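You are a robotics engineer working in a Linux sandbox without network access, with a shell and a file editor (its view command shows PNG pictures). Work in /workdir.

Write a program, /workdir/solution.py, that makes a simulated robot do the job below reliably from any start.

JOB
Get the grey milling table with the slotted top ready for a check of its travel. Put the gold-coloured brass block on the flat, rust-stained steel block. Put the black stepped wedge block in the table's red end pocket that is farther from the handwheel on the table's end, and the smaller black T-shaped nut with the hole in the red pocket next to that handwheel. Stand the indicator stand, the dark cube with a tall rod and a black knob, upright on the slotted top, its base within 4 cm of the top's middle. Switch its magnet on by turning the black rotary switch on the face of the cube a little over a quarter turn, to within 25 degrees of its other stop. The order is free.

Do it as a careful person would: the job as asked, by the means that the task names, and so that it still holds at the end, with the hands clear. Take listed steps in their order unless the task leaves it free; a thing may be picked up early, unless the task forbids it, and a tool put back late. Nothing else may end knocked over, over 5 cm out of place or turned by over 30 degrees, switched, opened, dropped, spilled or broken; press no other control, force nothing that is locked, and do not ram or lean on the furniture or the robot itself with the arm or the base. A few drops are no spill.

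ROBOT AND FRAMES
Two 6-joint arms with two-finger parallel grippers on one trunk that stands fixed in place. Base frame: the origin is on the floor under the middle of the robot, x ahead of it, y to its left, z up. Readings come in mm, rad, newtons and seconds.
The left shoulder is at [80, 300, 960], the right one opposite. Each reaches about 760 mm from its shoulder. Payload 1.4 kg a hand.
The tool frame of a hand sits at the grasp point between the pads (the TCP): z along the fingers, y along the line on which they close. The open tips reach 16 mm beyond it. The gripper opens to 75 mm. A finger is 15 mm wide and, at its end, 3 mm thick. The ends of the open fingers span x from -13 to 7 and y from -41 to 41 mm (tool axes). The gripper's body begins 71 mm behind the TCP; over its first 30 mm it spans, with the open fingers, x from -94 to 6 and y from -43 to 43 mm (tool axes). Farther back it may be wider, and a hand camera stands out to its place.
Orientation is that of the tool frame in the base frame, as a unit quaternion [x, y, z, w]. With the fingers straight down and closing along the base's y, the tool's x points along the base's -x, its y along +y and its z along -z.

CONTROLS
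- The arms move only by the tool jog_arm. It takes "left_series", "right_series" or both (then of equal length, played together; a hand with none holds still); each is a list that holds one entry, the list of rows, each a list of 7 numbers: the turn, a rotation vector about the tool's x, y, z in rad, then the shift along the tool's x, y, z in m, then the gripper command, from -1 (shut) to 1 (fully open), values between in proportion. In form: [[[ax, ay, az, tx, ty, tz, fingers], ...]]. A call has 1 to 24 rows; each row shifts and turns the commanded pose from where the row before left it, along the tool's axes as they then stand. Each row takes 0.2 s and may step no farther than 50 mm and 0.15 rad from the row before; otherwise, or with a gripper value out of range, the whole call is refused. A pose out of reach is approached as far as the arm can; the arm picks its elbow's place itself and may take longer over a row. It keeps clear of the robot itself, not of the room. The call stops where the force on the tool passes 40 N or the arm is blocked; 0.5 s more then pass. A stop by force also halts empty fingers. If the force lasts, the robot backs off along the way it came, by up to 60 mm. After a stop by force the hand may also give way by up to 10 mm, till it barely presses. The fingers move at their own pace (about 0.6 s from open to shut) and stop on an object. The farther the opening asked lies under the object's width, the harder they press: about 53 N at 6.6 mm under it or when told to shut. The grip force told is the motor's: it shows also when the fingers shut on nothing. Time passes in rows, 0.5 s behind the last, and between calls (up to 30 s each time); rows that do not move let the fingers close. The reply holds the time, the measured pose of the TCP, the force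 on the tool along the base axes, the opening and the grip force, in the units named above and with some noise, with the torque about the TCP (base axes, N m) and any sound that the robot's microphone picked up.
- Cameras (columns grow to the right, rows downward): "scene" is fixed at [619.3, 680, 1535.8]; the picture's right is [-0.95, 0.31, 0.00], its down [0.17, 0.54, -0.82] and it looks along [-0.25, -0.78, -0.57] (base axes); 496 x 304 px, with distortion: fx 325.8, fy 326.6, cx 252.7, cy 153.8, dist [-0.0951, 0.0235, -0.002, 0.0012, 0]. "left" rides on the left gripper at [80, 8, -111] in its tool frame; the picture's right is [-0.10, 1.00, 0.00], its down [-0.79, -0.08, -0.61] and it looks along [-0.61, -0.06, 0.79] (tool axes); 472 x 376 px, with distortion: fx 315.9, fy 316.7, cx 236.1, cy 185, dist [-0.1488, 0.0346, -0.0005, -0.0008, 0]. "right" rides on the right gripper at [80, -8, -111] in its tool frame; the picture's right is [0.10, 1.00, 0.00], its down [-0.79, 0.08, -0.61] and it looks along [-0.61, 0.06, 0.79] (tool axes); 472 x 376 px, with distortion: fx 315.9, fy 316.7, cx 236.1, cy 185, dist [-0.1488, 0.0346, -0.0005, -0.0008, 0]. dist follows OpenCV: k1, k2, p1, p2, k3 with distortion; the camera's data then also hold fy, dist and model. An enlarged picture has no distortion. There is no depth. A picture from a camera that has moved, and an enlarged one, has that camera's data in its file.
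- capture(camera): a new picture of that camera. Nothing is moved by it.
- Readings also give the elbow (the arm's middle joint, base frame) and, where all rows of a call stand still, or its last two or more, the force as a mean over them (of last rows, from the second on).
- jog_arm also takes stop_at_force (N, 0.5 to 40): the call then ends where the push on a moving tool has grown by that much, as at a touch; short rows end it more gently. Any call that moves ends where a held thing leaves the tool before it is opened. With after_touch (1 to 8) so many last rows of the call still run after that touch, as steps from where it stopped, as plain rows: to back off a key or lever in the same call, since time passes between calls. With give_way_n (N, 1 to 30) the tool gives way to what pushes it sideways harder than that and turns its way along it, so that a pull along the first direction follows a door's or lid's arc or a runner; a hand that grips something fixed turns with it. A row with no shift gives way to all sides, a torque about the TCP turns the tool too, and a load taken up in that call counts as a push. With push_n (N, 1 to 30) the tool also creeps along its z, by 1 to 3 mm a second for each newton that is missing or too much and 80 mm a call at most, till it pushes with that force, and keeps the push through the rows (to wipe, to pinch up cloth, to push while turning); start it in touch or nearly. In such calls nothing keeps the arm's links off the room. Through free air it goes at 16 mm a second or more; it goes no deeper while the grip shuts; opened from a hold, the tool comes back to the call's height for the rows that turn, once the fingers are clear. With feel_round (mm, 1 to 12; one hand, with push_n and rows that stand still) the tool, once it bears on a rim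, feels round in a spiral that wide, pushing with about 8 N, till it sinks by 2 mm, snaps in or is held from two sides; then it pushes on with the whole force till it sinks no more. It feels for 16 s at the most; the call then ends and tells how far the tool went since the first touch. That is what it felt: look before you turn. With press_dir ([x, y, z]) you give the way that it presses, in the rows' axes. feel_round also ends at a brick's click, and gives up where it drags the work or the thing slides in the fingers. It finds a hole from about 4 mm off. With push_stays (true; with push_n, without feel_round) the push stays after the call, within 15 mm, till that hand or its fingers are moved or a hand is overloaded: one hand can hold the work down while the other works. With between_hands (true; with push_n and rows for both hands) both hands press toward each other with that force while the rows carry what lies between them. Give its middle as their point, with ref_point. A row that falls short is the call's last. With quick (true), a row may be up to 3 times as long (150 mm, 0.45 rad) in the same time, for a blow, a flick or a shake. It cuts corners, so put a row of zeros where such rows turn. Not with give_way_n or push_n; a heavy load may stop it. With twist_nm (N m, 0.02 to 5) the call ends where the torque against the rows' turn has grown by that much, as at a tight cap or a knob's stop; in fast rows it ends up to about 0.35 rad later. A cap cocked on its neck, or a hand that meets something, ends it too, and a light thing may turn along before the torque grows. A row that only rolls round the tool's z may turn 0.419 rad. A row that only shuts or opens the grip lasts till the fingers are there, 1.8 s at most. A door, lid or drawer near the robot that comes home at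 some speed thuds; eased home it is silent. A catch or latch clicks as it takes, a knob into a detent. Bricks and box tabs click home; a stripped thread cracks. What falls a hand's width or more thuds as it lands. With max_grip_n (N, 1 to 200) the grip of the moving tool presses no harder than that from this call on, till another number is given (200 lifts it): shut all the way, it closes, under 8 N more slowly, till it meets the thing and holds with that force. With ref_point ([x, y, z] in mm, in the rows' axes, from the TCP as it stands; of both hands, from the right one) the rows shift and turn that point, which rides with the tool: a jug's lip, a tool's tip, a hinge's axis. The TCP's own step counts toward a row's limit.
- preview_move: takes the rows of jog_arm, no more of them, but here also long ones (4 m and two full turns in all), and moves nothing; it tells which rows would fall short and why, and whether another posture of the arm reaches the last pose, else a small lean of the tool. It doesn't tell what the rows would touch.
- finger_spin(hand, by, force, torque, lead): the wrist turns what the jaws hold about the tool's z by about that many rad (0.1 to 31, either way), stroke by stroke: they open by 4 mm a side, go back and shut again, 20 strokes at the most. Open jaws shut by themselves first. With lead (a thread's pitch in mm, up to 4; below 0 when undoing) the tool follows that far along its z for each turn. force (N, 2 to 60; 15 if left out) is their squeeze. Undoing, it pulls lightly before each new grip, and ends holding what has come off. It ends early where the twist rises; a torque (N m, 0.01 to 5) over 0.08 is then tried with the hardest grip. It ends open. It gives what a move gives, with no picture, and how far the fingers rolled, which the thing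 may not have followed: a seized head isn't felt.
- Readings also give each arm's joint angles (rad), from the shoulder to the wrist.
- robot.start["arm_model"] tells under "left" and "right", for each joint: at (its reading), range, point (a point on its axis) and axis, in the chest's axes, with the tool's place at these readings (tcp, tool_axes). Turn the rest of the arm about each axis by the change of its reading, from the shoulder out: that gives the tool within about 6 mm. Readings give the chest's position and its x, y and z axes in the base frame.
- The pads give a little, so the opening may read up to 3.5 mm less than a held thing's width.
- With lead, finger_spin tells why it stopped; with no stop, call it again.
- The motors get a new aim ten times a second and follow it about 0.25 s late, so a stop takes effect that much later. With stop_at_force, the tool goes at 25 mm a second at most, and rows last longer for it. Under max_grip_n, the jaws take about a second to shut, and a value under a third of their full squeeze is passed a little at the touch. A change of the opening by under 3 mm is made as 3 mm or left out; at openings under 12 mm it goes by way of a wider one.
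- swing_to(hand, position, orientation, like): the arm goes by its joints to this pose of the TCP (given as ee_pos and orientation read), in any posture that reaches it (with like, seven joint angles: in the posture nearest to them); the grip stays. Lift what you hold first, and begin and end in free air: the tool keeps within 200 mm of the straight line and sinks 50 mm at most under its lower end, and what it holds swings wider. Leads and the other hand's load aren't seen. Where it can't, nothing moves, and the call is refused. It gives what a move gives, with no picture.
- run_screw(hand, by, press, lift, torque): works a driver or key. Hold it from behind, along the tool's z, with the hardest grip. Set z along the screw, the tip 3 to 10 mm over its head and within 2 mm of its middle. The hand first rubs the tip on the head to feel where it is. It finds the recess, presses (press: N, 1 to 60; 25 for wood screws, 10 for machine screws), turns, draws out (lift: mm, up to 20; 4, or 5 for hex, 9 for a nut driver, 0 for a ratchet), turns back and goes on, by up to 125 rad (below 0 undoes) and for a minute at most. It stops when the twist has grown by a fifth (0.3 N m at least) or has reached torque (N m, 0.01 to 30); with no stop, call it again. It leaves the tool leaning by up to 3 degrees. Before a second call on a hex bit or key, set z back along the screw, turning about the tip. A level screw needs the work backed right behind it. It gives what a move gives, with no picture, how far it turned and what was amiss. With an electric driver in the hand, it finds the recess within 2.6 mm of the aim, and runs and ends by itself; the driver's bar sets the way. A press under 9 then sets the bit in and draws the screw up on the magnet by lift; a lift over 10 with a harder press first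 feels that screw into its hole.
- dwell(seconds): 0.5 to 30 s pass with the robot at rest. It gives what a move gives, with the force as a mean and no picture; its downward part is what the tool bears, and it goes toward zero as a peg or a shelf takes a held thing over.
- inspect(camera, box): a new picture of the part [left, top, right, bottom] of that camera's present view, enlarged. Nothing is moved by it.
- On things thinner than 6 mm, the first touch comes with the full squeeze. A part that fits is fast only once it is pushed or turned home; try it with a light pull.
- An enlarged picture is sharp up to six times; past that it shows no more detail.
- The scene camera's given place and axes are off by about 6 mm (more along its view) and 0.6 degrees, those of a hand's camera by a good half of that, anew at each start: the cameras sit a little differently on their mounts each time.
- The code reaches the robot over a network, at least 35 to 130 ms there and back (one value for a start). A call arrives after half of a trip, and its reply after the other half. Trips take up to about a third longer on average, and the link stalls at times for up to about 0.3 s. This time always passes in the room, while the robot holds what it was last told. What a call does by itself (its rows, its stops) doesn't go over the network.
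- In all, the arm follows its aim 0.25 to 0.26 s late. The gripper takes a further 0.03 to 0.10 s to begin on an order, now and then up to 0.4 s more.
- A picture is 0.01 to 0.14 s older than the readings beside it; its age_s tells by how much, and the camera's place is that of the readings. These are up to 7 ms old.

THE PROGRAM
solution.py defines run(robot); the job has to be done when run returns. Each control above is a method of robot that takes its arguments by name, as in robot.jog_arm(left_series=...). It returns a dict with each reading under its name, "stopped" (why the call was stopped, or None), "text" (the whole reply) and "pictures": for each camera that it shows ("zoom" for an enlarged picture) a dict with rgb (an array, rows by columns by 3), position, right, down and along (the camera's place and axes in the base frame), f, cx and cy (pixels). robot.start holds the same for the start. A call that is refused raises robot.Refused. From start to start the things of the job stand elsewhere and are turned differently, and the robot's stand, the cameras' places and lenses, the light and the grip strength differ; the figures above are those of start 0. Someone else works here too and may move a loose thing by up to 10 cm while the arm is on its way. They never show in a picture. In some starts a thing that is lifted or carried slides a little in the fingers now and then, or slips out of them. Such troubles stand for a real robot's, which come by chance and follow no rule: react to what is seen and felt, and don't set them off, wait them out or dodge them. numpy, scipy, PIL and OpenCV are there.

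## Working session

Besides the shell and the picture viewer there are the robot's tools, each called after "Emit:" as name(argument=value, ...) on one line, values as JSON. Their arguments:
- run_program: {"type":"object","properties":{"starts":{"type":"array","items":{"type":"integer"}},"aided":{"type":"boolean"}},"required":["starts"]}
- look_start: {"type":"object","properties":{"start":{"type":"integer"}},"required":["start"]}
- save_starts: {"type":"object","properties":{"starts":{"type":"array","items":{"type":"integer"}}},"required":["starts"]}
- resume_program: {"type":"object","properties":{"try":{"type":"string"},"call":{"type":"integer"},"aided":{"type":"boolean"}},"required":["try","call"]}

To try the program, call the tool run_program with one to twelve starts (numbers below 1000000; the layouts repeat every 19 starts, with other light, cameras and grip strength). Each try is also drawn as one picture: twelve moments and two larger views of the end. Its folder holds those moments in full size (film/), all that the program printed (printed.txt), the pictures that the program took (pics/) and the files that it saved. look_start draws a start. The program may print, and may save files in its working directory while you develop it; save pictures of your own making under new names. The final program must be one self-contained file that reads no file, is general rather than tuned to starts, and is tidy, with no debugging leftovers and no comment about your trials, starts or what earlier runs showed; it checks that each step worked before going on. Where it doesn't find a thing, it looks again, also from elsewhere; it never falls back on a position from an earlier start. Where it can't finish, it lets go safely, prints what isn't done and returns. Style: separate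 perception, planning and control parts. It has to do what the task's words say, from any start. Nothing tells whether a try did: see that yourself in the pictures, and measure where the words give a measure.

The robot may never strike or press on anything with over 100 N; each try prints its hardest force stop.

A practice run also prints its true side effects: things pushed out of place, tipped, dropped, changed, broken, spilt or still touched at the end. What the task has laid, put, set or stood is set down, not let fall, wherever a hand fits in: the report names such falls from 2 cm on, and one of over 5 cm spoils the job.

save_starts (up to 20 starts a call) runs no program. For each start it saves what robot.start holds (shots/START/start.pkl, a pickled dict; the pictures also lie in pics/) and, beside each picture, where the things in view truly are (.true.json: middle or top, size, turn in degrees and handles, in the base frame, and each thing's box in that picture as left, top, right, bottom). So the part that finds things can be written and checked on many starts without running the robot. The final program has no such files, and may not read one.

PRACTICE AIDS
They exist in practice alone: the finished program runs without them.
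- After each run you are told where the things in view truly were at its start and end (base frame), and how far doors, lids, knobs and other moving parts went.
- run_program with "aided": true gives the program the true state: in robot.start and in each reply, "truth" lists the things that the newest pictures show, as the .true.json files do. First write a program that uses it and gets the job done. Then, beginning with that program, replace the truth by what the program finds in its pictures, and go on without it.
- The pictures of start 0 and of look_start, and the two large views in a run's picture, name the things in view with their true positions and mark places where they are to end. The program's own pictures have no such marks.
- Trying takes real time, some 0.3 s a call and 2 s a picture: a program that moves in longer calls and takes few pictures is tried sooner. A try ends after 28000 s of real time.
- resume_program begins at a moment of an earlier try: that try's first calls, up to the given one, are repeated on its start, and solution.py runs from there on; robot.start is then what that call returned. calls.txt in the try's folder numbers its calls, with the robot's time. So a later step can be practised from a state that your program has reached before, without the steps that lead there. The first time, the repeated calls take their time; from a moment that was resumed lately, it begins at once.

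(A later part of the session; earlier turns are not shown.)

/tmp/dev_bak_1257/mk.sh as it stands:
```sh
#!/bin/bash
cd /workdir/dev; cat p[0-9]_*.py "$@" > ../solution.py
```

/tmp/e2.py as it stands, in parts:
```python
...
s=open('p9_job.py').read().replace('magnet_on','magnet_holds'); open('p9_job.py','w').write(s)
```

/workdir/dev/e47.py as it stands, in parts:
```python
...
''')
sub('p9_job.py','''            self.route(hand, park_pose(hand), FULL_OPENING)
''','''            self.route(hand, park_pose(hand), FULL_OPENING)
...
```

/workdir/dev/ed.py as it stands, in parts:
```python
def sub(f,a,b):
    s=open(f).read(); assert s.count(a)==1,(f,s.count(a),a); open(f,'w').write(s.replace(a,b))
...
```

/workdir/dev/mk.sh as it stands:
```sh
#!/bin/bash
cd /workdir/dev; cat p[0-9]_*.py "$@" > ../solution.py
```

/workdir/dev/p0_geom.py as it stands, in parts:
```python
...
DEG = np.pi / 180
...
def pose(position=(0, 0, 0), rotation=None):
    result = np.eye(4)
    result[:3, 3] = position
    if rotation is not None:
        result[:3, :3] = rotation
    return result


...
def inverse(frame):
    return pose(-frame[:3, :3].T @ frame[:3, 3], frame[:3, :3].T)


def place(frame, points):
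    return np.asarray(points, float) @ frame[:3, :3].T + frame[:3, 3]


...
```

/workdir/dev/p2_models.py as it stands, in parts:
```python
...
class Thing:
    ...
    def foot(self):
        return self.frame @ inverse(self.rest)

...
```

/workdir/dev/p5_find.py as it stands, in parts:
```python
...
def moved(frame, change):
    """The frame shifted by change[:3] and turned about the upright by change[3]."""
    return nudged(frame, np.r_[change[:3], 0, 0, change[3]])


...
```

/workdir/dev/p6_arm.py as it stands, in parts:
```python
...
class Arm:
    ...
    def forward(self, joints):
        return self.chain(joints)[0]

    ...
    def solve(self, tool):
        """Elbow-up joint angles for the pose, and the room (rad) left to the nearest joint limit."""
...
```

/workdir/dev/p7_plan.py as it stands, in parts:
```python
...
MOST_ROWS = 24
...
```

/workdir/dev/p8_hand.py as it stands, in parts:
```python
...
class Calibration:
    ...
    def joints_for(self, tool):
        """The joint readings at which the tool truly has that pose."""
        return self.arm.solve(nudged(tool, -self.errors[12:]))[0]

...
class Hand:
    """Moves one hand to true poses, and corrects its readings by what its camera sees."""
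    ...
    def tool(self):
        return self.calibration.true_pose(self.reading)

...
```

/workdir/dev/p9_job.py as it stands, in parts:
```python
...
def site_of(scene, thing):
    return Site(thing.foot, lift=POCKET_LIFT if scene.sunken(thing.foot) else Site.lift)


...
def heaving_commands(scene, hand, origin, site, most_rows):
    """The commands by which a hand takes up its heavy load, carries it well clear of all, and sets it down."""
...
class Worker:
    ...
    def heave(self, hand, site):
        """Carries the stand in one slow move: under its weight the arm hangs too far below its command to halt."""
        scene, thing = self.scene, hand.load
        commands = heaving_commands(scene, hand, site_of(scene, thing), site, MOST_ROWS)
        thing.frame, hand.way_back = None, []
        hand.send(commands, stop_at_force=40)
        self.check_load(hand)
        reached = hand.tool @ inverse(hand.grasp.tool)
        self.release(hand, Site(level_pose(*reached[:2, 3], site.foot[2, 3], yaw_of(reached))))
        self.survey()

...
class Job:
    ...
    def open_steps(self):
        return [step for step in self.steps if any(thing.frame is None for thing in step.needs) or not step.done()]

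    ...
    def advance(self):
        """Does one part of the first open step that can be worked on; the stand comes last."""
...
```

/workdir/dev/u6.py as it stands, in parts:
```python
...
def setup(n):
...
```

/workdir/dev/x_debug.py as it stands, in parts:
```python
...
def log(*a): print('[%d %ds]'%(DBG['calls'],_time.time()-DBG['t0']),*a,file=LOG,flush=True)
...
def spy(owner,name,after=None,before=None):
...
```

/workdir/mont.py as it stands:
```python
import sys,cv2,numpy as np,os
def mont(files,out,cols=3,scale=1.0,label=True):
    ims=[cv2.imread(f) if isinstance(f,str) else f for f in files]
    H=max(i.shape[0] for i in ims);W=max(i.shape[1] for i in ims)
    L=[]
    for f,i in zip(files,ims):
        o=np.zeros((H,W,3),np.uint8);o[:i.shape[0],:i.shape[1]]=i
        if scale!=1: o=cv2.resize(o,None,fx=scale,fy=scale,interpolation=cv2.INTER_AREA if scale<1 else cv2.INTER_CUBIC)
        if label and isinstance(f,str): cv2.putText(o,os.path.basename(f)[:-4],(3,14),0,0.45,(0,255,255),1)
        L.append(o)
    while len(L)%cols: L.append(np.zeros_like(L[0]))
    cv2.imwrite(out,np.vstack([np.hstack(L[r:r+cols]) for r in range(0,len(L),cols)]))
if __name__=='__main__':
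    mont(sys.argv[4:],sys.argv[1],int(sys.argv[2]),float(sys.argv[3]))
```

View /workdir/runs/028_start223/film.png

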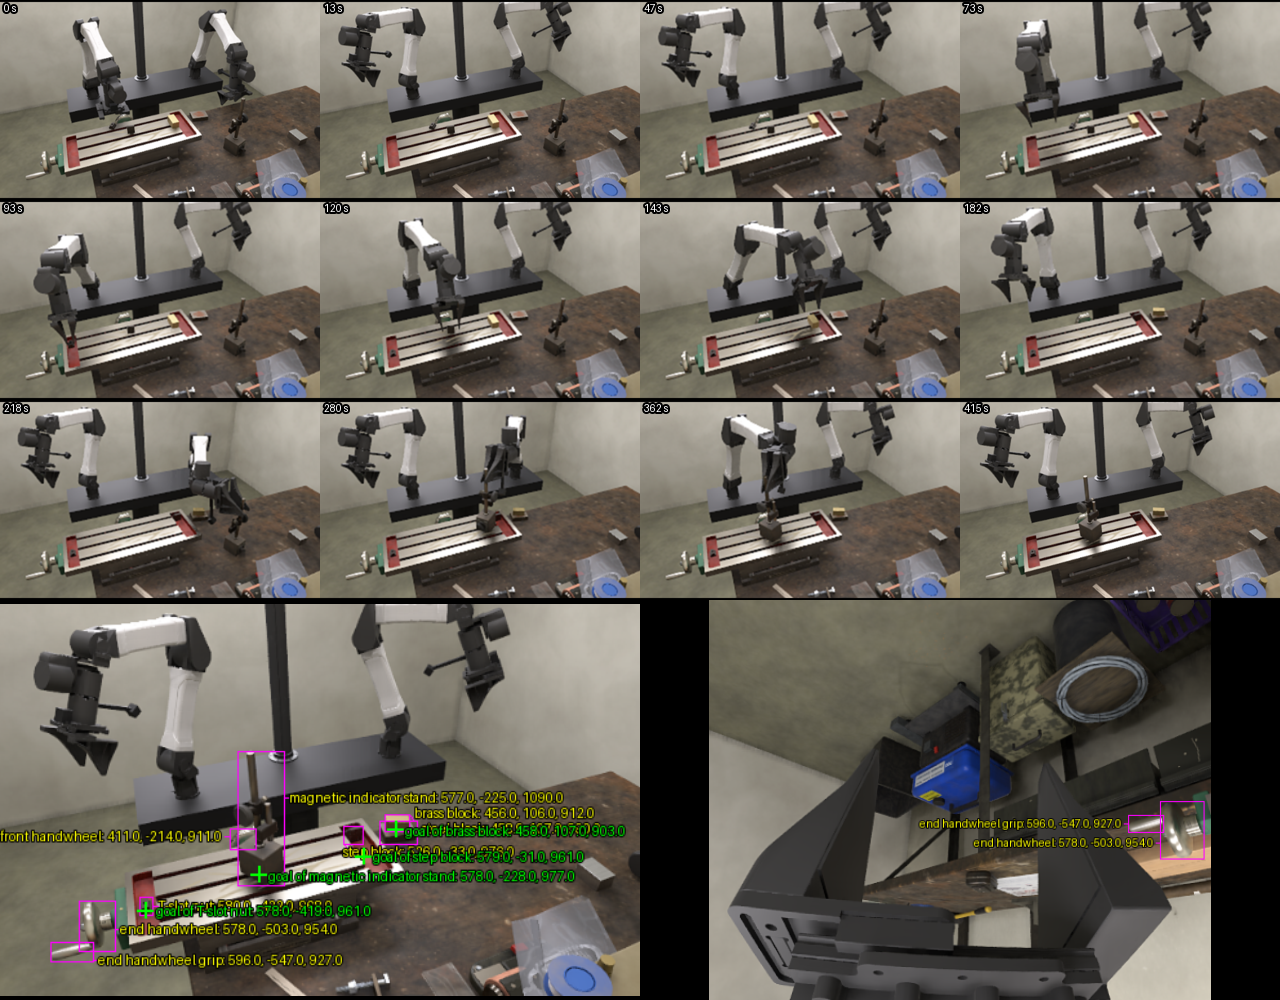

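```bash
cd /workdir/runs/028_start223; ls; cat printed.txt; cut -c1-220 calls.txt | sed -n 95,191p
```

```text
calls.txt
film
film.png
pics
printed.txt
solution.py
Looking anew: the indicator stand cannot be carried there in one move.
Looking anew: a move of the left hand failed (it ended far from its aim).
95 195.3 s capture
96 202.0 s jog_arm
97 202.1 s capture
98 203.6 s jog_arm
99 205.3 s jog_arm
100 205.4 s capture
101 207.2 s jog_arm
102 208.3 s jog_arm
103 209.1 s jog_arm
104 210.0 s jog_arm
105 211.3 s jog_arm
106 212.8 s jog_arm
107 213.7 s swing_to
108 214.5 s jog_arm
109 215.9 s jog_arm
110 217.4 s jog_arm
111 218.4 s jog_arm
112 221.0 s jog_arm
113 227.3 s jog_arm
114 229.1 s jog_arm
115 229.2 s inspect
116 230.3 s inspect
117 230.8 s inspect
118 231.2 s inspect
119 231.9 s inspect
120 241.1 s jog_arm
121 243.0 s jog_arm
122 243.1 s capture
123 245.3 s jog_arm
124 245.4 s capture
125 247.4 s jog_arm
126 248.3 s jog_arm
127 249.7 s jog_arm
128 280.4 s jog_arm
129 281.5 s jog_arm
130 283.7 s jog_arm
131 289.7 s jog_arm
132 292.3 s jog_arm
133 292.5 s inspect
134 293.7 s inspect
135 294.2 s inspect
136 294.8 s inspect
137 295.4 s inspect
138 295.9 s inspect
139 297.2 s inspect
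140 299.9 s inspect
141 300.8 s inspect
142 302.1 s inspect
143 303.5 s inspect
144 304.4 s inspect
145 305.1 s inspect
146 322.9 s inspect
147 330.3 s jog_arm
148 331.8 s jog_arm
149 331.9 s capture
150 333.4 s jog_arm
151 335.0 s jog_arm
152 335.2 s capture
153 337.3 s jog_arm
154 338.1 s jog_arm
155 339.0 s jog_arm
156 340.2 s jog_arm
157 361.8 s jog_arm
158 363.3 s jog_arm
159 365.5 s jog_arm
160 371.6 s jog_arm
161 373.2 s jog_arm
162 373.3 s inspect
163 374.6 s inspect
164 375.1 s inspect
165 375.6 s inspect
166 376.6 s inspect
167 382.3 s jog_arm
168 382.4 s capture
169 384.9 s jog_arm
170 385.0 s capture
171 387.3 s jog_arm
172 388.1 s jog_arm
173 389.9 s jog_arm
174 390.9 s jog_arm
175 392.8 s jog_arm
176 394.6 s jog_arm
177 396.5 s jog_arm
178 398.4 s jog_arm
179 399.2 s jog_arm
180 400.1 s jog_arm
181 401.0 s jog_arm
182 402.0 s jog_arm
183 403.6 s jog_arm
184 404.7 s jog_arm
185 404.8 s capture
186 411.8 s jog_arm
187 411.9 s inspect
188 413.2 s inspect
189 413.7 s inspect
190 414.2 s inspect
191 414.9 s inspect
```

```bash
cd /workdir/dev; cat p7_plan.py p8_hand.py
```

```text
# ---------------------------------------------------------------- planning: paths

POLAR_SCALE = np.array([450, 1, 1, 150, 150, 150])     # makes the polar coordinates about millimetres
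PATH_GAP, AMPLE_GAP, LEAST_ROOM = 10.0, 32.0, 0.09


def lattice_route(shape, start, goal, nodes, tolls):
    """The cheapest way between two cells of a lattice, as indices of its nodes."""
    cells = grid(*map(np.arange, shape))
    usable = np.flatnonzero(np.isfinite(tolls))
    pairs = usable[KDTree(cells[usable]).query_pairs(1.8, output_type="ndarray")]
    costs = np.linalg.norm(np.subtract(*nodes[pairs.T]) * POLAR_SCALE, axis=1) * tolls[pairs].mean(1) + 1e-3
    start, goal = (np.ravel_multi_index(cell, shape) for cell in (start, goal))
    totals, before = dijkstra(csr_matrix((costs, pairs.T), (len(nodes),) * 2), False, start, True)
    if not np.isfinite(totals[goal]):
        raise Failure("there is no free path")
    route = [goal]
    while route[0] != start:
        route.insert(0, before[route[0]])
    return route, totals[route]


def plan_path(arm, start, goal, balls, blocks, carrying):
    """Polar waypoints of a free path. A load keeps its attitude and stays as low as it can."""
    ends = np.array([start, goal])
    end_joints, end_room = arm.solve(ends)
    end_gaps, least_room = clearance(arm, end_joints, balls, blocks), min(LEAST_ROOM / 2, end_room.min() - 0.01)
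    first, last = to_polar(arm, start), to_polar(arm, goal)

    def tolls(polar):
        """The cost of a millimetre at each pose; infinite where it is not free."""
        tools = from_polar(arm, polar)
        joints, room = arm.solve(tools)
        gap = np.full(len(polar), -np.inf)
        gap[room > least_room] = clearance(arm, joints[room > least_room], balls, blocks)
        away = np.linalg.norm(tools[:, None, :3, 3] - ends[:, :3, 3], axis=2)
        needed = np.minimum((end_gaps - 1 + 0.1 * np.maximum(away - 25, 0)).min(1), PATH_GAP)
        toll = (1 + 12 * np.maximum(1 - gap / AMPLE_GAP, 0) ** 2 + np.maximum(1 - room / 0.2, 0)
                + carrying * (polar[:, 2] - min(first[2], last[2])) / 150)
        return np.where(gap > needed, toll, np.inf)

    def straight(a, b):
        length = np.linalg.norm((b - a) * POLAR_SCALE)
        return length, tolls(np.linspace(a, b, int(length / 10) + 3))

    length, direct = straight(first, last)
    if direct.max() <= max(direct[0], direct[-1]) + 0.1 and direct.mean() < 2.5:
        return np.array([first, last])
    steps = int(length / 28) + 2
    axes = np.arange(-2, steps + 3) / steps, np.arange(-5, 2) * 24, np.arange(9) * 17, (-0.2, 0, 0.2)
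    cells = grid(*axes)
    nodes = first + cells[:, :1] * (last - first) + np.pad(cells[:, 1:], ((0, 0), (1, 2)))
    route, totals = lattice_route(tuple(map(len, axes)), (2, 5, 0, 1), (steps + 2, 5, 0, 1), nodes,
                                  np.concatenate([tolls(part) for part in np.array_split(nodes, steps // 2)]))
    kept = [0]
    while kept[-1] < len(route) - 1:
        for ahead in range(len(route) - 1, kept[-1], -1):
            length, along = straight(nodes[route[kept[-1]]], nodes[route[ahead]])
            if length * along.mean() <= totals[ahead] - totals[kept[-1]]:
                break
        kept.append(ahead)
    return nodes[route][kept]


def paced(waypoints, scale, stride):
    """Points along the straight pieces, at most stride apart and closer together near both ends."""
    marks = np.r_[0, np.cumsum(np.linalg.norm(np.diff(waypoints, axis=0) * scale, axis=1) + 1e-6)]
    pace = np.ones(int(np.ceil(marks[-1] / stride + 1.5)))
    for index, slow in enumerate((0.35, 0.7)[:len(pace) // 2]):
        pace[index] = pace[-1 - index] = slow
    along = np.cumsum(pace) / pace.sum() * marks[-1]
    return np.stack([np.interp(along, marks, column) for column in np.transpose(waypoints)], 1)


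def straight_line(start, goal, stride):
    change = difference(goal, start)
    return [nudged(start, step) for step in paced(np.array([0 * change, change]), np.repeat([1, 200], 3), stride)]


def straight_lines(poses, stride):
    return [step for start, goal in zip(poses, poses[1:]) for step in straight_line(start, goal, stride)]


def polar_line(arm, waypoints, stride):
    return list(from_polar(arm, paced(waypoints, [480, 1, 1, 260, 260, 260], stride)))


MOST_ROWS = 24


def row_share(change):
    """The change of a pose, as a share of what one row may do."""
    return max(np.linalg.norm(change[:3]) / 49.5, np.linalg.norm(change[3:]) / 0.149)


def thinned(poses):
    """As few of the poses after the first as rows can follow without cutting corners."""
    def is_row(first, last):
        ends = np.array([difference(poses[index], poses[first]) for index in range(first + 1, last + 1)])
        aside = np.linalg.norm(np.cross(ends[:, :3], unit(ends[-1, :3])), axis=1)
        return row_share(ends[-1]) < 1 and aside.max() < 8

    kept = [0]
    for index in range(2, len(poses)):
        if not is_row(kept[-1], index):
            kept.append(index - 1)
    return [poses[index] for index in (*kept[1:], -1)]


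# ---------------------------------------------------------------- planning: grasps and placements

@dataclass
class Grasp:
    tool: np.ndarray       # in the frame of the thing's foot, while it is held
    grip: Grip
    width: float
    opening: float         # of the jaws on their way to it
    cost: float = 0.0
    skew: float = 0.0      # by how much the closing jaws turn the thing

    @property
    def taking(self):
        """The tool before the jaws close."""
        return level_pose(0, 0, 0, self.skew) @ self.tool

    @property
    def release(self):
        return self.width + 4


@dataclass
class Site:
    """A place where a thing is taken up or set down."""
    foot: np.ndarray
    cost: float = 0.0
    lift: float = 25.0     # the height to which the thing is raised there


def grasps_of(thing, spare, skews=(0,)):
    """All ways to take the thing as it lies, with level jaws that open by spare more than it is wide."""
    grasps, guarded = [], blocks_of(thing, thing.rest, 2.0)[1:]
    for grip in thing.grips:
        axis, centre = thing.rest[:3, :3] @ grip.axis, place(thing.rest, grip.centre)
        if abs(axis[2]) > 0.1 or grip.lowest > centre[2]:
            continue
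        for side, tilt in grid((-1, 1), thing.tilts):
            rotation = tool_axes(np.arctan2(axis[1], axis[0]) + side * np.pi / 2, tilt)
            tool = pose(centre - rotation[:, 2] * (TIP - grip.depth), rotation)
            tips = place(tool, [(x, 0, TIP) for x in FINGER_CUTS[0, 1:3]])[:, 2].min()
            tool = shifted(tool, Z * max(grip.lowest - tips, 0))
            cost = grip.cost + ((tilt - thing.tilts[0]) / np.ptp(thing.tilts) * 2.5 - 1) ** 2
            if not guarded or gaps(tool[None], hand_balls(grip.width), guarded)[0] > 0:
                grasps += [Grasp(tool, grip, grip.width, min(grip.width + spare + 30 * abs(skew), FULL_OPENING),
                                 cost + 15 * abs(skew), skew) for skew in skews]
    return grasps


def approach(tool, lift):
    """The two poses by way of which the open hand comes to a grasp and leaves it: farther off, and just above."""
    above = shifted(tool, np.multiply.outer(lift - 19, Z))
    return shifted(above, Z * 8 - tool[..., :3, 2] * 32), above


def reach_costs(arm, tools, balls, blocks):
    """For each tool pose, how awkward it is; infinite where it is out of reach or touches something."""
    joints, room = arm.solve(tools)
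    costs, within = np.full(room.shape, np.inf), room > LEAST_ROOM
    if within.any():
        gap = clearance(arm, joints[within], balls, blocks)
        cramped = (np.maximum(0.3 - room[within], 0) / 0.15) ** 2 + np.maximum(1 - gap / 4, 0) ** 2
        costs[within] = np.where(gap > 0, cramped, np.inf)
    return costs


def strain_costs(arm, tools, weight):
    """For each tool pose, how hard it is for the arm to hold up that weight there."""
    joints, room = arm.solve(tools)
    droop = weight * (arm.levers(joints, np.zeros(3)) ** 2 / STIFFNESS).sum(-1)
    return (np.maximum(droop - 175, 0) / 12) ** 2 + (np.maximum(0.3 - room, 0) * weight / 1.2) ** 2


def site_costs(arm, thing, grasps, sites, blocks, taking):
    """For each grasp and site, the cost of taking the thing up there, or of setting it down."""
    tools = np.array([grasp.taking if taking else grasp.tool for grasp in grasps])
    tools, lifts = np.array([site.foot for site in sites]) @ tools[:, None], np.array([site.lift for site in sites])
    raised = shifted(tools, np.outer(lifts, Z))
    stages = (tools, 1.0), (raised, 0.3), (approach(tools, lifts)[0], 0.3)
    openings = np.array([grasp.opening if taking else grasp.release for grasp in grasps])
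    costs = strain_costs(arm, raised, thing.weight) + [0 if taking else site.cost for site in sites]
    for opening in set(openings):
        for stage, weight in stages:
            possible = np.isfinite(costs) & (openings == opening)[:, None]
            costs[possible] += weight * reach_costs(arm, stage[possible], hand_balls(opening), blocks)
    return costs


def vacant(thing, sites, blocks):
    """The sites at which the thing would touch none of the blocks."""
    feet = np.reshape([site.foot for site in sites], (-1, 4, 4))
    return [site for site, gap in zip(sites, gaps(feet, load_balls(thing, thing.rest), blocks)) if gap > 3]


@dataclass
class Leg:
    """One hand takes the thing with one grasp and sets it down at the site."""
    hand: object
    grasp: Grasp
    site: Site
    cost: float


LEG_COST = 4.0


def plan_legs(thing, hands, origin, goals, stopovers, blocks, spare):
    """First legs of the ways to bring the thing to a goal in up to three legs, the best first."""
    def taking(hand, grasps, sites):
        costs = site_costs(hand.arm, thing, grasps, sites, blocks, True)
        return LEG_COST + np.c_[[grasp.cost for grasp in grasps]] + costs

    def setting(hand, grasps, sites):
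        return site_costs(hand.arm, thing, grasps, sites, blocks, False)

    def legs_to(sites, remaining):
        for hand in hands:
            costs = taking(hand, first, [origin])[:, 0]
            usable = [index for index in np.argsort(costs)[:60] if np.isfinite(costs[index])]
            if usable:
                totals = costs[usable, None] + setting(hand, [first[i] for i in usable], sites) + remaining
                yield from (Leg(hand, first[i], sites[row.argmin()], row.min()) for i, row in zip(usable, totals))

    if not goals:
        return []
    first, later = grasps_of(thing, spare, np.multiply(thing.skews, DEG)), grasps_of(thing, spare)
    legs = list(legs_to(goals, 0))
    if stopovers and legs and min(leg.cost for leg in legs) > 2.5 * LEG_COST:
        retaking = np.array([taking(hand, later, stopovers) for hand in hands])
        stopping = np.array([setting(hand, later, stopovers) for hand in hands])
        ending = np.array([setting(hand, later, goals).min(1) for hand in hands])
        remaining = np.full(len(stopovers), np.inf)
        for _ in range(2):
            remaining = (retaking + np.minimum(ending, (stopping + remaining).min(2))[..., None]).min((0, 1))
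        legs += legs_to(stopovers, remaining)
    return sorted([leg for leg in legs if np.isfinite(leg.cost)], key=lambda leg: leg.cost)


def way_out(thing, foot, lift, blocks):
    """The shortest level shift after which the thing can be lifted without touching the blocks."""
    balls = load_balls(thing, thing.rest)
    shifts = [reach * turn(Z * angle)[0] for reach in (0, 15, 30, 45, 60) for angle in np.arange(0, 360, 30) * DEG]
    start = gaps(shifted(foot, Z * 4)[None], balls, blocks)[0]
    for shift in shifts:
        sliding = gaps(np.array([shifted(foot, Z * 4 + part * shift) for part in np.linspace(0, 1, 6)]), balls, blocks)
        rising = gaps(np.array([shifted(foot, shift + Z * z) for z in np.arange(8, lift + 8, 6)]), balls, blocks)
        if sliding.min() > min(start, 3) - 0.5 and rising.min() > (6 if shift.any() else 1):
            return shift
    raise Failure(f"the {thing.name} is hemmed in")


# ---------------------------------------------------------------- planning: the switch

SWITCH_TILTS = np.array([20, 26, 32, 38]) * DEG
SWITCH_OPENING = 23.0


def switch_grasp(tilt):
    """The tool in the blade's frame: the jaws across the blade, the hand raised toward its upper end."""
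    rotation = turn(-X * tilt) @ np.c_[Y, -X, Z]
    foremost = place(pose(rotation=rotation), [(x, 0, TIP) for x in FINGER_CUTS[0, 1:3]])
    corner = foremost[foremost[:, 2].argmax()]
    return pose([0, 2, -BLADE_FOOT - 0.5] - corner, rotation)


def switch_costs(arm, stands, blocks):
    """For each pose of the stand and each tilt, the cost of turning the switch through."""
    blades = np.array([blade_pose(np.eye(4), turned) for turned in np.linspace(0, SWITCH_TRAVEL, 5)])
    tools = stands[:, None, None] @ blades @ np.array([switch_grasp(tilt) for tilt in SWITCH_TILTS])[:, None]
    tools = np.concatenate([tools, tools[:, :, [0, -1]] @ pose(-Z * 30)], 2)
    costs = reach_costs(arm, tools, hand_balls(SWITCH_OPENING), blocks)
    return costs.max(2) + costs.mean(2) + SWITCH_TILTS


# ---------------------------------------------------------------- control: one hand

class Calibration:
    """A Kalman filter for the difference between a hand's read pose and its true one.

    The errors are those of the arm's foot, of its joint readings, and a rest that belongs to the posture.
    """
    PRIOR = spreads([12] * 3, [0.6 * DEG] * 3, [2 * DEG] * 6, [1.3] * 3, [0.3 * DEG] * 3)

    def __init__(self, nominal):
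        self.nominal = nominal
        self.errors, self.covariance = np.zeros(18), self.PRIOR.copy()
        self.posture = np.zeros(6)

    @property
    def arm(self):
        return self.nominal.corrected(self.errors[:12])

    def true_pose(self, reading, change=0.0):
        errors = self.errors + change
        return nudged(self.nominal.corrected(errors[:12]).forward(self.nominal.solve(reading)[0]), errors[12:])

    def joints_for(self, tool):
        """The joint readings at which the tool truly has that pose."""
        return self.arm.solve(nudged(tool, -self.errors[12:]))[0]

    def move_to(self, reading):
        """The part that belongs to the posture fades as the arm leaves it."""
        posture = self.nominal.solve(reading)[0]
        kept = np.repeat([1, np.exp(-np.linalg.norm(posture - self.posture) / 0.8 - 0.03)], [12, 6])
        self.errors = self.errors * kept
        self.covariance = self.covariance * np.outer(kept, kept) + self.PRIOR * (1 - kept ** 2)
        self.posture = posture

    def slopes(self, reading, mount):
        frame, steps = self.true_pose(reading) @ mount, np.sqrt(self.PRIOR) / 100
        return np.stack([difference(self.true_pose(reading, step) @ mount, frame) / step.sum() for step in steps], 1)

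    def doubt(self, reading, mount):
        """The covariance of the pose of something that is mounted on the tool."""
        slopes = self.slopes(reading, mount)
        return slopes @ self.covariance @ slopes.T

    def learn(self, reading, mount, fit):
        slopes, doubt = self.slopes(reading, mount), self.doubt(reading, mount)
        gain = self.covariance @ slopes.T @ np.linalg.inv(doubt)
        self.errors = self.errors + gain @ fit.parameters[:6]
        self.covariance = self.covariance - gain @ (doubt - fit.covariance[:6, :6]) @ gain.T


class Hand:
    """Moves one hand to true poses, and corrects its readings by what its camera sees."""

    def __init__(self, robot, side):
        self.robot, self.side = robot, side
        self.nominal = Arm(robot.start, side)
        self.calibration = Calibration(self.nominal)
        self.take_readings(robot.start)
        self.rest_here()
        self.jaws = self.opening
        self.mount = inverse(self.reading) @ View(robot.start["pictures"][side]).told
        self.mount_measured = False
        self.load, self.grasp = None, None
        self.borne = 0.0       # the share of the load's weight that the commands allow for
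        self.way_back = []     # the poses by which the hand gets clear of its work

    @property
    def arm(self):
        return self.calibration.arm

    @property
    def tool(self):
        return self.calibration.true_pose(self.reading)

    @property
    def aim(self):
        return self.calibration.true_pose(self.nominal.forward(self.posture))

    @property
    def held(self):
        """The load's pose in the tool's frame."""
        return inverse(self.grasp.tool) @ self.load.rest

    def take_readings(self, reply):
        rotation = Rotation.from_quat(reply[f"{self.side}_orientation"]).as_matrix()
        self.reading = pose(reply[f"{self.side}_ee_pos"], rotation)
        self.joints, self.told_joints = self.nominal.solve(self.reading)[0], reply[f"{self.side}_joint angles"]
        self.opening = reply[f"{self.side}_opening"]

    def rest_here(self):
        self.command, self.posture = self.reading, self.joints
        self.sense, self.trim = np.zeros((2, 6))     # each joint's last direction, and its learnt lead

    def reaches(self, commands):
        """Whether no command lies farther beyond the joints' limits than the present one."""
        room = self.nominal.solve(np.array([self.command, *commands]))[1]
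        return room.min() > min(room[0], 0) - 0.02

    def rows_for(self, commands):
        rows, fingers = [], float(np.clip(2 * self.jaws / FULL_OPENING - 1, -1, 1))
        for command in commands:
            change = difference(command, self.command)
            count = int(row_share(change)) + 1
            for _ in range(count):
                step = inverse(self.command) @ nudged(self.command, change / count)
                rows.append([*turn_vector(step).tolist(), *(step[:3, 3] / 1000).tolist(), fingers])
                self.command = nudged(self.command, change / count)
        return rows

    def realign(self):
        """Sets the robot's commanded pose, which is not known after a stop, so that the hand stays where it is."""
        self.rest_here()
        self.command = self.nominal.forward(self.posture + self.sag())
        with suppress(self.robot.Refused):
            self.take_readings(self.robot.swing_to(
                hand=self.side, position=self.command[:3, 3].tolist(), like=list(self.told_joints),
                orientation=Rotation.from_matrix(self.command[:3, :3]).as_quat().tolist()))

    def halt(self, reason):
        self.realign()
        raise Failure(f"a move of the {self.side} hand failed ({reason})")

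    def send(self, commands, **options):
        if not self.reaches(commands):
            self.posture = self.joints
            raise Failure(f"a pose is out of the {self.side} hand's reach")
        rows = self.rows_for(commands)
        for first in range(0, len(rows), MOST_ROWS):
            try:
                reply = self.robot.jog_arm(**{f"{self.side}_series": [rows[first:first + MOST_ROWS]]}, **options)
            except self.robot.Refused as refusal:
                self.halt(refusal)
            self.take_readings(reply)
            if reply["stopped"]:
                self.halt(reply["stopped"])
        if self.miss(self.aim) > 50:
            self.halt("it ended far from its aim")

    def miss(self, tool):
        """How far the hand is from that pose, in about millimetres at its fingers."""
        return np.linalg.norm(difference(tool, self.tool) * np.repeat([1, 50], 3))

    def sag(self):
        """By how much each joint's command has to lead for the weight of the load."""
        if not self.load:
            return np.zeros(6)
        levers = self.nominal.levers(self.posture, place(self.held, self.load.filling.mean(0)))
        return levers * self.borne * self.load.weight / STIFFNESS

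    def commands_for(self, tools, borne=None):
        """The commands that lead through the poses, while the share of the load that is borne goes to borne."""
        commands, shares = [], np.linspace(self.borne, self.borne if borne is None else borne, len(tools) + 1)
        for tool, self.borne in zip(tools, shares[1:]):
            posture = self.calibration.joints_for(tool)
            self.sense = np.clip(self.sense + (posture - self.posture) / (0.15 * DEG), -1, 1)
            self.posture = posture
            commands.append(self.nominal.forward(posture + PLAY * self.sense + self.trim + self.sag()))
        return commands

    def follow(self, tools, borne=None, **options):
        self.send(self.commands_for(tools, borne), **options)

    def line(self, tool, stride=10.0, **options):
        self.follow(straight_line(self.aim, tool, stride), **options)

    def travel(self, waypoints, stride):
        self.trim = self.trim / 2
        self.follow(polar_line(self.arm, waypoints, stride))

    def settle(self, tool, tolerance=1.5):
        """Leads the commands, within a gentle limit, until the tool is truly there."""
        for _ in range(3):
            if self.miss(tool) < tolerance:
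                return
            short, limit = self.posture - self.joints, 2 * PLAY + 0.5 * np.abs(self.sag())
            self.trim = np.clip(self.trim + short * np.where(short * self.sense > 0, 0.8, 0.4), -limit, limit)
            self.posture = self.joints
            self.follow([tool])

    def set_jaws(self, opening):
        self.jaws = opening
        self.send([self.command])

    def withdraw(self):
        way, self.way_back = self.way_back, []
        if way:
            self.follow(straight_lines([self.aim, *way], 10), borne=1.0 if self.load else 0.0)

    def balls(self):
        balls = hand_balls(self.opening)
        return np.vstack([balls, load_balls(self.load, self.held)]) if self.load else balls

    def picture(self):
        """The camera's view, at the pose that the calibration expects."""
        view = View(self.robot.capture(camera=self.side)["pictures"][self.side])
        if not self.mount_measured and not self.load:
            mount = measure_mount(view, self.reading, self.opening)
            self.mount, self.mount_measured = self.mount if mount is None else mount, mount is not None
        self.calibration.move_to(self.reading)
        view.pose, view.fixtures = self.tool @ self.mount, hand_fixtures(self.mount, self.opening)
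        if self.load:
            held = fit_load(view, self.load, self.held, self.mount)
            if held is not None:
                self.grasp.tool = self.load.rest @ inverse(held)
            view.fixtures.append((self.load.shape, inverse(self.mount) @ self.held))
        return view

    def doubt(self):
        return self.calibration.doubt(self.reading, self.mount)

    def learn(self, view, fit):
        self.calibration.learn(self.reading, self.mount, fit)
        view.pose = self.tool @ self.mount

    def look(self, scene):
        """Takes a picture and corrects the calibration by the table; tells whether the table showed."""
        view = self.picture()
        fit = fit_camera(view, self.doubt(), scene.table, scene.shapes())
        if fit:
            self.learn(view, fit)
        return view, fit is not None

    def look_at(self, scene, thing):
        """Takes a picture and brings the thing's pose up to date from it."""
        view, _ = self.look(scene)
        fit, sighting = find_again(scene, view, self.doubt(), thing)
        if sighting.quality < LIKELY:
            scene.misses[thing].append(thing.foot[:3, 3])
            raise Failure(f"the {thing.name} is not where it was")
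        self.learn(view, fit)
        thing.frame, thing.rest = sighting.frame, sighting.rest
        return view
```

```bash
cd /workdir/dev; cat x_debug.py; cat ed.py; cat u6.py
```

```text
# ---- development only
import pickle, time as _time, traceback
np.set_printoptions(precision=1, suppress=True, linewidth=200)
NM={'brass block':'brass block','steel block':'steel block','wedge block':'step block','T-nut':'T-slot nut','indicator stand':'magnetic indicator stand'}
DBG={'n':0,'calls':0,'truth':{},'back':None,'t0':_time.time(),'job':None,'pics':0}
LOG=open('log.txt','w')
def log(*a): print('[%d %ds]'%(DBG['calls'],_time.time()-DBG['t0']),*a,file=LOG,flush=True)
def v6(d): return '%s %s'%(d[:3],d[3:]/DEG)
def draw(view,items,scale=1,gain=1.0):
    im=cv2.resize(np.clip(view.rgb[...,::-1]*gain,0,255).astype(np.uint8),None,fx=scale,fy=scale,interpolation=cv2.INTER_CUBIC)
    for k,(shape,frame) in enumerate(items):
        o=outline_of(view,shape,frame,max(0.5,5/scale/view.scale(frame[:3,3])))
        for p in view.project(place(frame,o.points)):
            x,y=((p+0.5)*scale-0.5).round().astype(int)
            if 0<=x<im.shape[1] and 0<=y<im.shape[0]: im[y,x]=[(0,255,0),(255,255,0),(0,255,255),(255,0,255)][k%4]
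    return im
def keep(name,view,items,**extra):
    name='d%03d_%s'%(DBG['calls'],name); cv2.imwrite(name+'.png',draw(view,items))
    pickle.dump(dict(pic=view.raw,pose=view.pose,**extra),open(name+'.pkl','wb'))
def err(thing,frame):
    t=DBG['truth'].get(NM[thing.name])
    if t is None or frame is None or DBG['back'] is None: return ''
    F=DBG['back']@frame; c=(thing.shape.corners.min(0)+thing.shape.corners.max(0))/2*[0,0,1]
    return 'err %s %.0f tilt %s'%(place(F,c)-t['centre'],wrap(yaw_of(F)-t['yaw']*DEG,thing.period)/DEG,t.get('tilt'))
class Spy:
    def __init__(s,robot): s.r=robot; s.start=robot.start; s.Refused=robot.Refused; s.note(robot.start)
    def note(s,r):
        for t in r.get('truth') or []: DBG['truth'][t['name']]=t
    def __getattr__(s,name):
        def call(**k):
            DBG['calls']+=1; r=getattr(s.r,name)(**k); s.note(r); DBG['reply']=r
            if r.get('stopped'): log('STOPPED',r['stopped'])
            for w in ('sound','thud','click'):
                if w in r['text']: log('SOUND',[l for l in r['text'].split('\n') if w in l]); break
            return r
        return call
def spy(owner,name,after=None,before=None):
    f=getattr(owner,name) if owner else globals()[name]
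    def g(*a,**k):
        if before: before(*a,**k)
        r=f(*a,**k)
        if after: after(r,*a,**k)
        return r
    if owner: setattr(owner,name,g)
    else: globals()[name]=g
spy(View,'__init__',lambda r,s,p:setattr(s,'raw',p))
def _table(T,cam,*a):
    if T is None: return log("table none")
    th=DBG['truth']
    if 'left red pocket' in th and 'right red pocket' in th:
        DBG['back']=pose((np.array(th['left red pocket']['top'])+th['right red pocket']['top'])/2+[0,0,16])@inverse(T)
    log('table',T[:3,3],'%.1f'%(yaw_of(T)/DEG)); pickle.dump(dict(table=T,camera=cam.overview.pose,told=cam.overview.told,truth=dict(th)),open('table.pkl','wb'))
spy(SceneCamera,'find_table',_table)
def _ex(r,s,thing,frame,rest): log('  examine',thing.name,'%.2f'%r.quality,'' if r.frame is None else place(inverse(s.table),r.frame[:3,3]),err(thing,r.frame))
spy(Scene,'examine',_ex)
def _zoom(view,s,points): pickle.dump(dict(pic=view.raw,pose=view.pose,points=points),open('z%03d.pkl'%DBG['calls'],'wb'))
spy(SceneCamera,'zoom',_zoom)
spy(Worker,'survey',lambda r,w:log('survey',[(t.name[:5],None if t.frame is None else (*place(inverse(w.scene.table),t.frame[:3,3]).round().astype(int).tolist(),round(yaw_of(t.frame)/DEG))) for t in w.scene.things]))
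spy(None,'measure_mount',lambda r,view,tool,op:log('mount',None if r is None else r[:3,3]))
_locate=locate
def locate(t,p): DBG['fit']=f=_locate(t,p); return f
def _cam(r,view,doubt,table,blockers):
    f=DBG['fit']; log('  camera','OK' if r else 'NO','%.2f'%f.support[0],f.counts[0],v6(f.parameters),'sd',v6(np.sqrt(np.diag(doubt))))
    e=view.pose; view.pose=nudged(e,f.parameters); keep('cam',view,[(TABLE_RIMS,table)],expected=e,doubt=doubt,table=table); view.pose=e
spy(None,'fit_camera',_cam)
def _thing(r,scene,view,doubt,thing):
    f,s=r; log('  thing',thing.name,'%.2f (%.2f)'%(s.quality,f.support[0]),f.counts[0],'cam',v6(f.parameters[:6]),'moved','' if s.frame is None else v6(difference(s.frame,thing.frame)),err(thing,s.frame))
    e=view.pose; view.pose=nudged(e,f.parameters[:6]); keep('thing',view,[(thing.shape,thing.frame if s.frame is None else s.frame)],expected=e,doubt=doubt,name_=thing.name,frame=thing.frame,found=s.frame); view.pose=e
spy(None,'find_again',_thing)
def _load(r,view,thing,held,mount):
    f=DBG['fit']; e=view.pose; tool=e@inverse(mount); log('  load','%.2f'%f.support[0],f.counts[0],f.parameters*[1,1,1/DEG],'SLID' if r is not None else '',err(thing,tool@(held if r is None else r)))
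    keep('load',view,[(thing.shape,tool@held)]+([] if r is None else [(thing.shape,tool@r)]),held=held,mount=mount,name_=thing.name)
spy(None,'fit_load',_load)
def _sw(r,view,stand):
    log('  switch %.0f'%(r[0]/DEG),r[1][:3,3]-stand[:3,3],'%.2f'%r[2],'truth',DBG['truth'].get('magnet switch',{}).get('now')); keep('switch',view,[(BLADE_SHAPE,blade_pose(r[1],r[0]))],stand=stand)
spy(None,'fit_switch',_sw)
def _send(r,s,commands,**k): log('    %s %d'%(s.side[0],len(commands)),'at',s.tool[:3,3],'miss',v6(difference(s.tool,s.aim)),'trim',s.trim/DEG,'open %.1f'%s.opening)
DATA=[]
def _data(r,s,commands,**k):
    R=DBG['reply']; DATA.append(dict(call=DBG['calls'],side=s.side,commands=list(commands),reading=s.reading,q=R[s.side+'_joint angles'],F=R[s.side+'_contact_force'],posture=s.posture,sense=s.sense,trim=s.trim,sag=s.sag(),borne=s.borne,T=R[s.side+'_ft_torque'],load=s.load and s.load.name,opening=s.opening,true=s.tool))
    pickle.dump(DATA,open('data.pkl','wb'))
spy(Hand,'send',_send); spy(Hand,'send',_data)
def _legs(l,scene,hands,thing,goals,spare):
    if not l: return log('plan',thing.name,'none',len(goals))
    T=scene.table; p=to_polar(l.hand.arm,thing.foot@l.grasp.tool)
    log('plan',thing.name,l.hand.side,'cost %.1f'%l.cost,'width',l.grasp.grip.width,'low',l.grasp.grip.lowest,'skew %.0f tilt %.0f head %.0f'%(l.grasp.skew/DEG,p[4]/DEG,p[3]/DEG),'to',place(inverse(T),l.site.foot[:3,3]),'%.0f'%(yaw_of(l.site.foot)/DEG),'goal' if any(l.site is g for g in goals) else 'stop')
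spy(None,'next_leg',_legs)
for _n in ('take','lift','heave','set_down','lower','release','turn_switch','calibrate','put_aside','look_over','let_go','overlook'):
    spy(Worker,_n,before=lambda *a,_n=_n,**k:log('==',_n))
spy(Job,'__init__',lambda r,s,robot:DBG.__setitem__('job',s))
spy(Failure,'__init__',lambda r,s,*a:log('FAILURE',type(s).__name__,*a))
_run=run
def run(robot):
    try: _run(Spy(robot))
    except Exception: log(traceback.format_exc()); print(traceback.format_exc()[-600:])
    log('end')
def sub(f,a,b):
    s=open(f).read(); assert s.count(a)==1,(f,s.count(a),a); open(f,'w').write(s.replace(a,b))
def between(f,a,b,new):
    s=open(f).read(); i=s.index(a); j=s.index(b,i+1) if b else len(s); open(f,'w').write(s[:i]+new+s[j:])
from lib import *
import time
NM={'brass block':'brass block','steel block':'steel block','wedge block':'step block','T-nut':'T-slot nut','indicator stand':'magnetic indicator stand'}
def setup(n):
    class R: start=pickle.load(open(f'../shots/{n}/start.pkl','rb'))
    th=truth(json.load(open(f'../shots/{n}/pics/000_scene.true.json'))['things'])
    for k in ('left','right'):
        for a,b in truth(json.load(open(f'../shots/{n}/pics/000_{k}.true.json'))['things']).items(): th.setdefault(a,b)
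    job=Job(R); sc=job.scene; sc.table=pose(np.array(th['slotted table top']['top'])+[0,4,0])
    for t in sc.things:
        tr=th.get(NM[t.name])
        if tr: t.frame=level_pose(*tr['centre'][:2],tr['foot_top_z'][0],tr['yaw']*DEG); t.rest=np.eye(4)
    for h in job.worker.hands: h.posture=h.arm.solve(park_pose(h))[0]; h.command=park_pose(h); job.worker.calibrated.add(h)
    return job
def dry(job):
    sc=job.scene; out=[]; w=job.worker; st={}
    def take(hand,thing,g): st.update(thing=thing,g=g)
    def set_down(hand,site):
        thing,g=st['thing'],st['g']; p=to_polar(hand.arm,thing.foot@g.tool); loc=place(inverse(sc.table),site.foot[:3,3])
        out.append('%s:%s%.0f/t%.0f%s%s>(%d,%d,%d)'%(thing.name[:3],hand.side[0],g.width,p[4]/DEG,'/s%.0f'%(g.skew/DEG) if g.skew else '','/narrow' if g.opening-g.width<20 else '',*loc[:2].round(),round(yaw_of(site.foot)/DEG)))
        thing.frame=site.foot@thing.rest
    def sw(hand,g): sc.switch_turned=2; sc.switch_felt=True; out.append('sw:'+hand.side[0])
    w.heave=set_down; w.take,w.set_down,w.lift,w.turn_switch=take,set_down,lambda h:0,sw
    try:
        while job.open_steps() and len(out)<12: job.advance()
    except Failure as f: out.append('FAIL %s %s'%(f,[s.needs[0].name for s in job.open_steps()]))
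    return out
if __name__=='__main__':
  for n in map(int,sys.argv[1:]):
    t=time.time(); print(n,*dry(setup(n)),round(time.time()-t),flush=True)
```

```bash
cd /workdir/dev; cat > u50.py <<'EOF'
from u6 import *
import copy
def probe(n):
    job=setup(n); sc=job.scene; w=job.worker; st={}
    rng=np.random.default_rng(n)
    def take(hand,thing,g): st.update(thing=thing,g=g)
    def set_down(hand,site): st['thing'].frame=site.foot@st['thing'].rest
    def heave(hand,site):
        thing,g=st['thing'],st['g']; res=[]
        for k in range(7):
            h=copy.copy(hand); h.calibration=copy.deepcopy(hand.calibration); keep=thing.frame
            gg=copy.copy(g)
            if k:
                h.calibration.errors[:12]+=rng.normal(size=12)*np.r_[[3]*3,[0.2*DEG]*3,[0.6*DEG]*6]
                thing.frame=moved(keep,rng.normal(size=4)*[3,3,0,2*DEG]); gg.tool=g.tool@pose(rng.normal(size=3)*[1.5,0,1.5])
            h.load,h.grasp,h.opening=thing,gg,12
            h.posture=h.calibration.joints_for(thing.foot@gg.tool); h.command=h.nominal.forward(h.posture)
            t=time.time()
            R=Hand.reaches; Hand.reaches=lambda s,c:True
            try:
                c=heaving_commands(sc,h,site_of(sc,thing),site,99); Hand.reaches=R
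                room=h.nominal.solve(np.array(c))[1]
                res.append('%d/%.2f/%ds'%(len(c),room.min(),time.time()-t))
            except Failure as f: res.append(str(f))
            Hand.reaches=R; thing.frame=keep
        print(n,hand.side[0],place(inverse(sc.table),site.foot[:3,3]).round(),*res,flush=True)
        thing.frame=site.foot@thing.rest
    def sw(hand,g): sc.switch_turned=2; sc.switch_felt=True
    w.heave=heave; w.take,w.set_down,w.lift,w.turn_switch=take,set_down,lambda h:0,sw
    k=0
    while job.open_steps() and k<12: job.advance(); k+=1
if __name__=='__main__':
    for n in map(int,sys.argv[1:]): probe(n)
EOF
nproc; cat lib.py | head -20; (for n in 14 9 11 18 7 8 15 5; do echo $n; done) | OMP_NUM_THREADS=1 OPENBLAS_NUM_THREADS=1 xargs -P 4 -I{} python u50.py {}
```

```text
2
import glob,os,pickle,sys,json
D=os.path.dirname(os.path.abspath(__file__))
for f in sorted(glob.glob(D+'/p[0-9]*_*.py')): exec(compile(open(f).read(),f,'exec'))
sys.path.insert(0,D+'/..')
from mont import mont
np.set_printoptions(precision=2,suppress=True,linewidth=180)
def draw(view,items,scale=1,gain=1.0):
    im=cv2.resize(np.clip(view.rgb[...,::-1]*gain,0,255).astype(np.uint8),None,fx=scale,fy=scale,interpolation=cv2.INTER_CUBIC)
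    for k,(shape,frame) in enumerate(items):
        o=outline_of(view,shape,frame,max(0.5,5/scale/view.scale(frame[:3,3])))
        for p in view.project(place(frame,o.points)):
            x,y=((p+0.5)*scale-0.5).round().astype(int)
            if 0<=x<im.shape[1] and 0<=y<im.shape[0]: im[y,x]=[(0,255,0),(255,255,0),(0,255,255),(255,0,255)][k%4]
    return im
def truth(lst): return {t['name']:t for t in lst}
9 l [  0. 130.   0.] 17/0.22/1s 17/0.21/1s 17/0.26/1s 17/0.23/1s 17/0.21/1s 18/0.24/1s 17/0.26/1s
14 l [  0. 130.   0.] 20/0.23/1s 21/0.23/1s 20/0.22/1s 20/0.20/1s 20/0.22/1s 20/0.25/1s 20/0.21/1s
18 l [  0. 130.   0.] 16/0.21/1s 16/0.21/1s 16/0.20/1s 15/0.26/1s 16/0.18/1s 16/0.17/1s 16/0.21/1s
9 r [ 0. -4.  0.] 16/0.24/0s 15/0.25/0s 16/0.25/0s 16/0.24/0s 15/0.24/0s 16/0.22/0s 16/0.23/0s
14 r [ 0. -4.  0.] 20/0.19/0s 19/0.23/0s 20/0.16/0s 19/0.21/0s 19/0.21/0s 19/0.19/0s 19/0.21/0s
18 r [ 0. -4.  0.] 13/0.23/0s 13/0.25/0s 12/0.23/0s 13/0.22/0s 13/0.26/0s 13/0.23/0s 13/0.25/0s
8 l [  0. 130.   0.] 16/0.18/1s 17/0.14/1s 16/0.20/1s 16/0.16/1s 16/0.21/1s 16/0.17/1s 16/0.16/1s
8 r [ 0. -4.  0.] 13/0.21/0s 13/0.23/0s 13/0.23/0s 13/0.23/0s 12/0.22/0s 13/0.26/0s 12/0.20/0s
7 l [-14.  10.   0.] 17/0.16/1s 17/0.20/1s 17/0.20/1s 17/0.19/1s 17/0.18/1s 17/0.19/1s 17/0.21/1s
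15 l [ 0. -4.  0.] 21/0.10/2s 21/0.11/2s 22/0.06/2s 22/0.08/2s 22/0.03/2s 21/0.09/2s 22/0.03/2s
11 r [ 0. -4.  0.] 20/0.29/1s 20/0.31/1s 20/0.27/1s 20/0.30/1s 20/0.29/1s 20/0.26/1s 21/0.28/1s
5 l [ 0. -4.  0.] 19/0.16/0s 19/0.16/0s 19/0.20/0s 19/0.19/0s 19/0.17/0s 19/0.20/0s 19/0.20/0s
```

```bash
cd /workdir/dev; cat > e50.py <<'EOF'
from ed import *
sub('p9_job.py','''        commands = heaving_commands(scene, hand, site_of(scene, thing), site, MOST_ROWS)
''','''        try:
            commands = heaving_commands(scene, hand, site_of(scene, thing), site, MOST_ROWS)
        except Failure:
            hand.posture = hand.joints
            hand.grasp.grip.cost += 1
            raise
''')
sub('x_debug.py','''for _n in ('take',''','''spy(None,'thinned',lambda r,p:log('  rows',len(r)))
_reaches=Hand.reaches
def reaches(s,c):
    r=_reaches(s,c)
    if not r: log('  unreachable',s.nominal.solve(np.array([s.command,*c]))[1].round(2).tolist())
    return r
Hand.reaches=reaches
for _n in ('take',''')
EOF
PYTHONPATH=. python e50.py; ./mk.sh x_debug.py; cat lg.sh
```

```text
#!/bin/bash
# brief log: ./lg.sh RUN [from]
grep -v -E '^\[[0-9]+ [0-9]+s\] +(l|r) [0-9]+ at|examine|camera OK|mount|== (lower|lift|release|take|set_down)' /workdir/runs/$1/log.txt | sed -E 's/ +/ /g; s/ cam \[[^]]*\] \[[^]]*\]//; s/ sd \[.*//' | cut -c1-170 | tail -n +${2:-1}
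```

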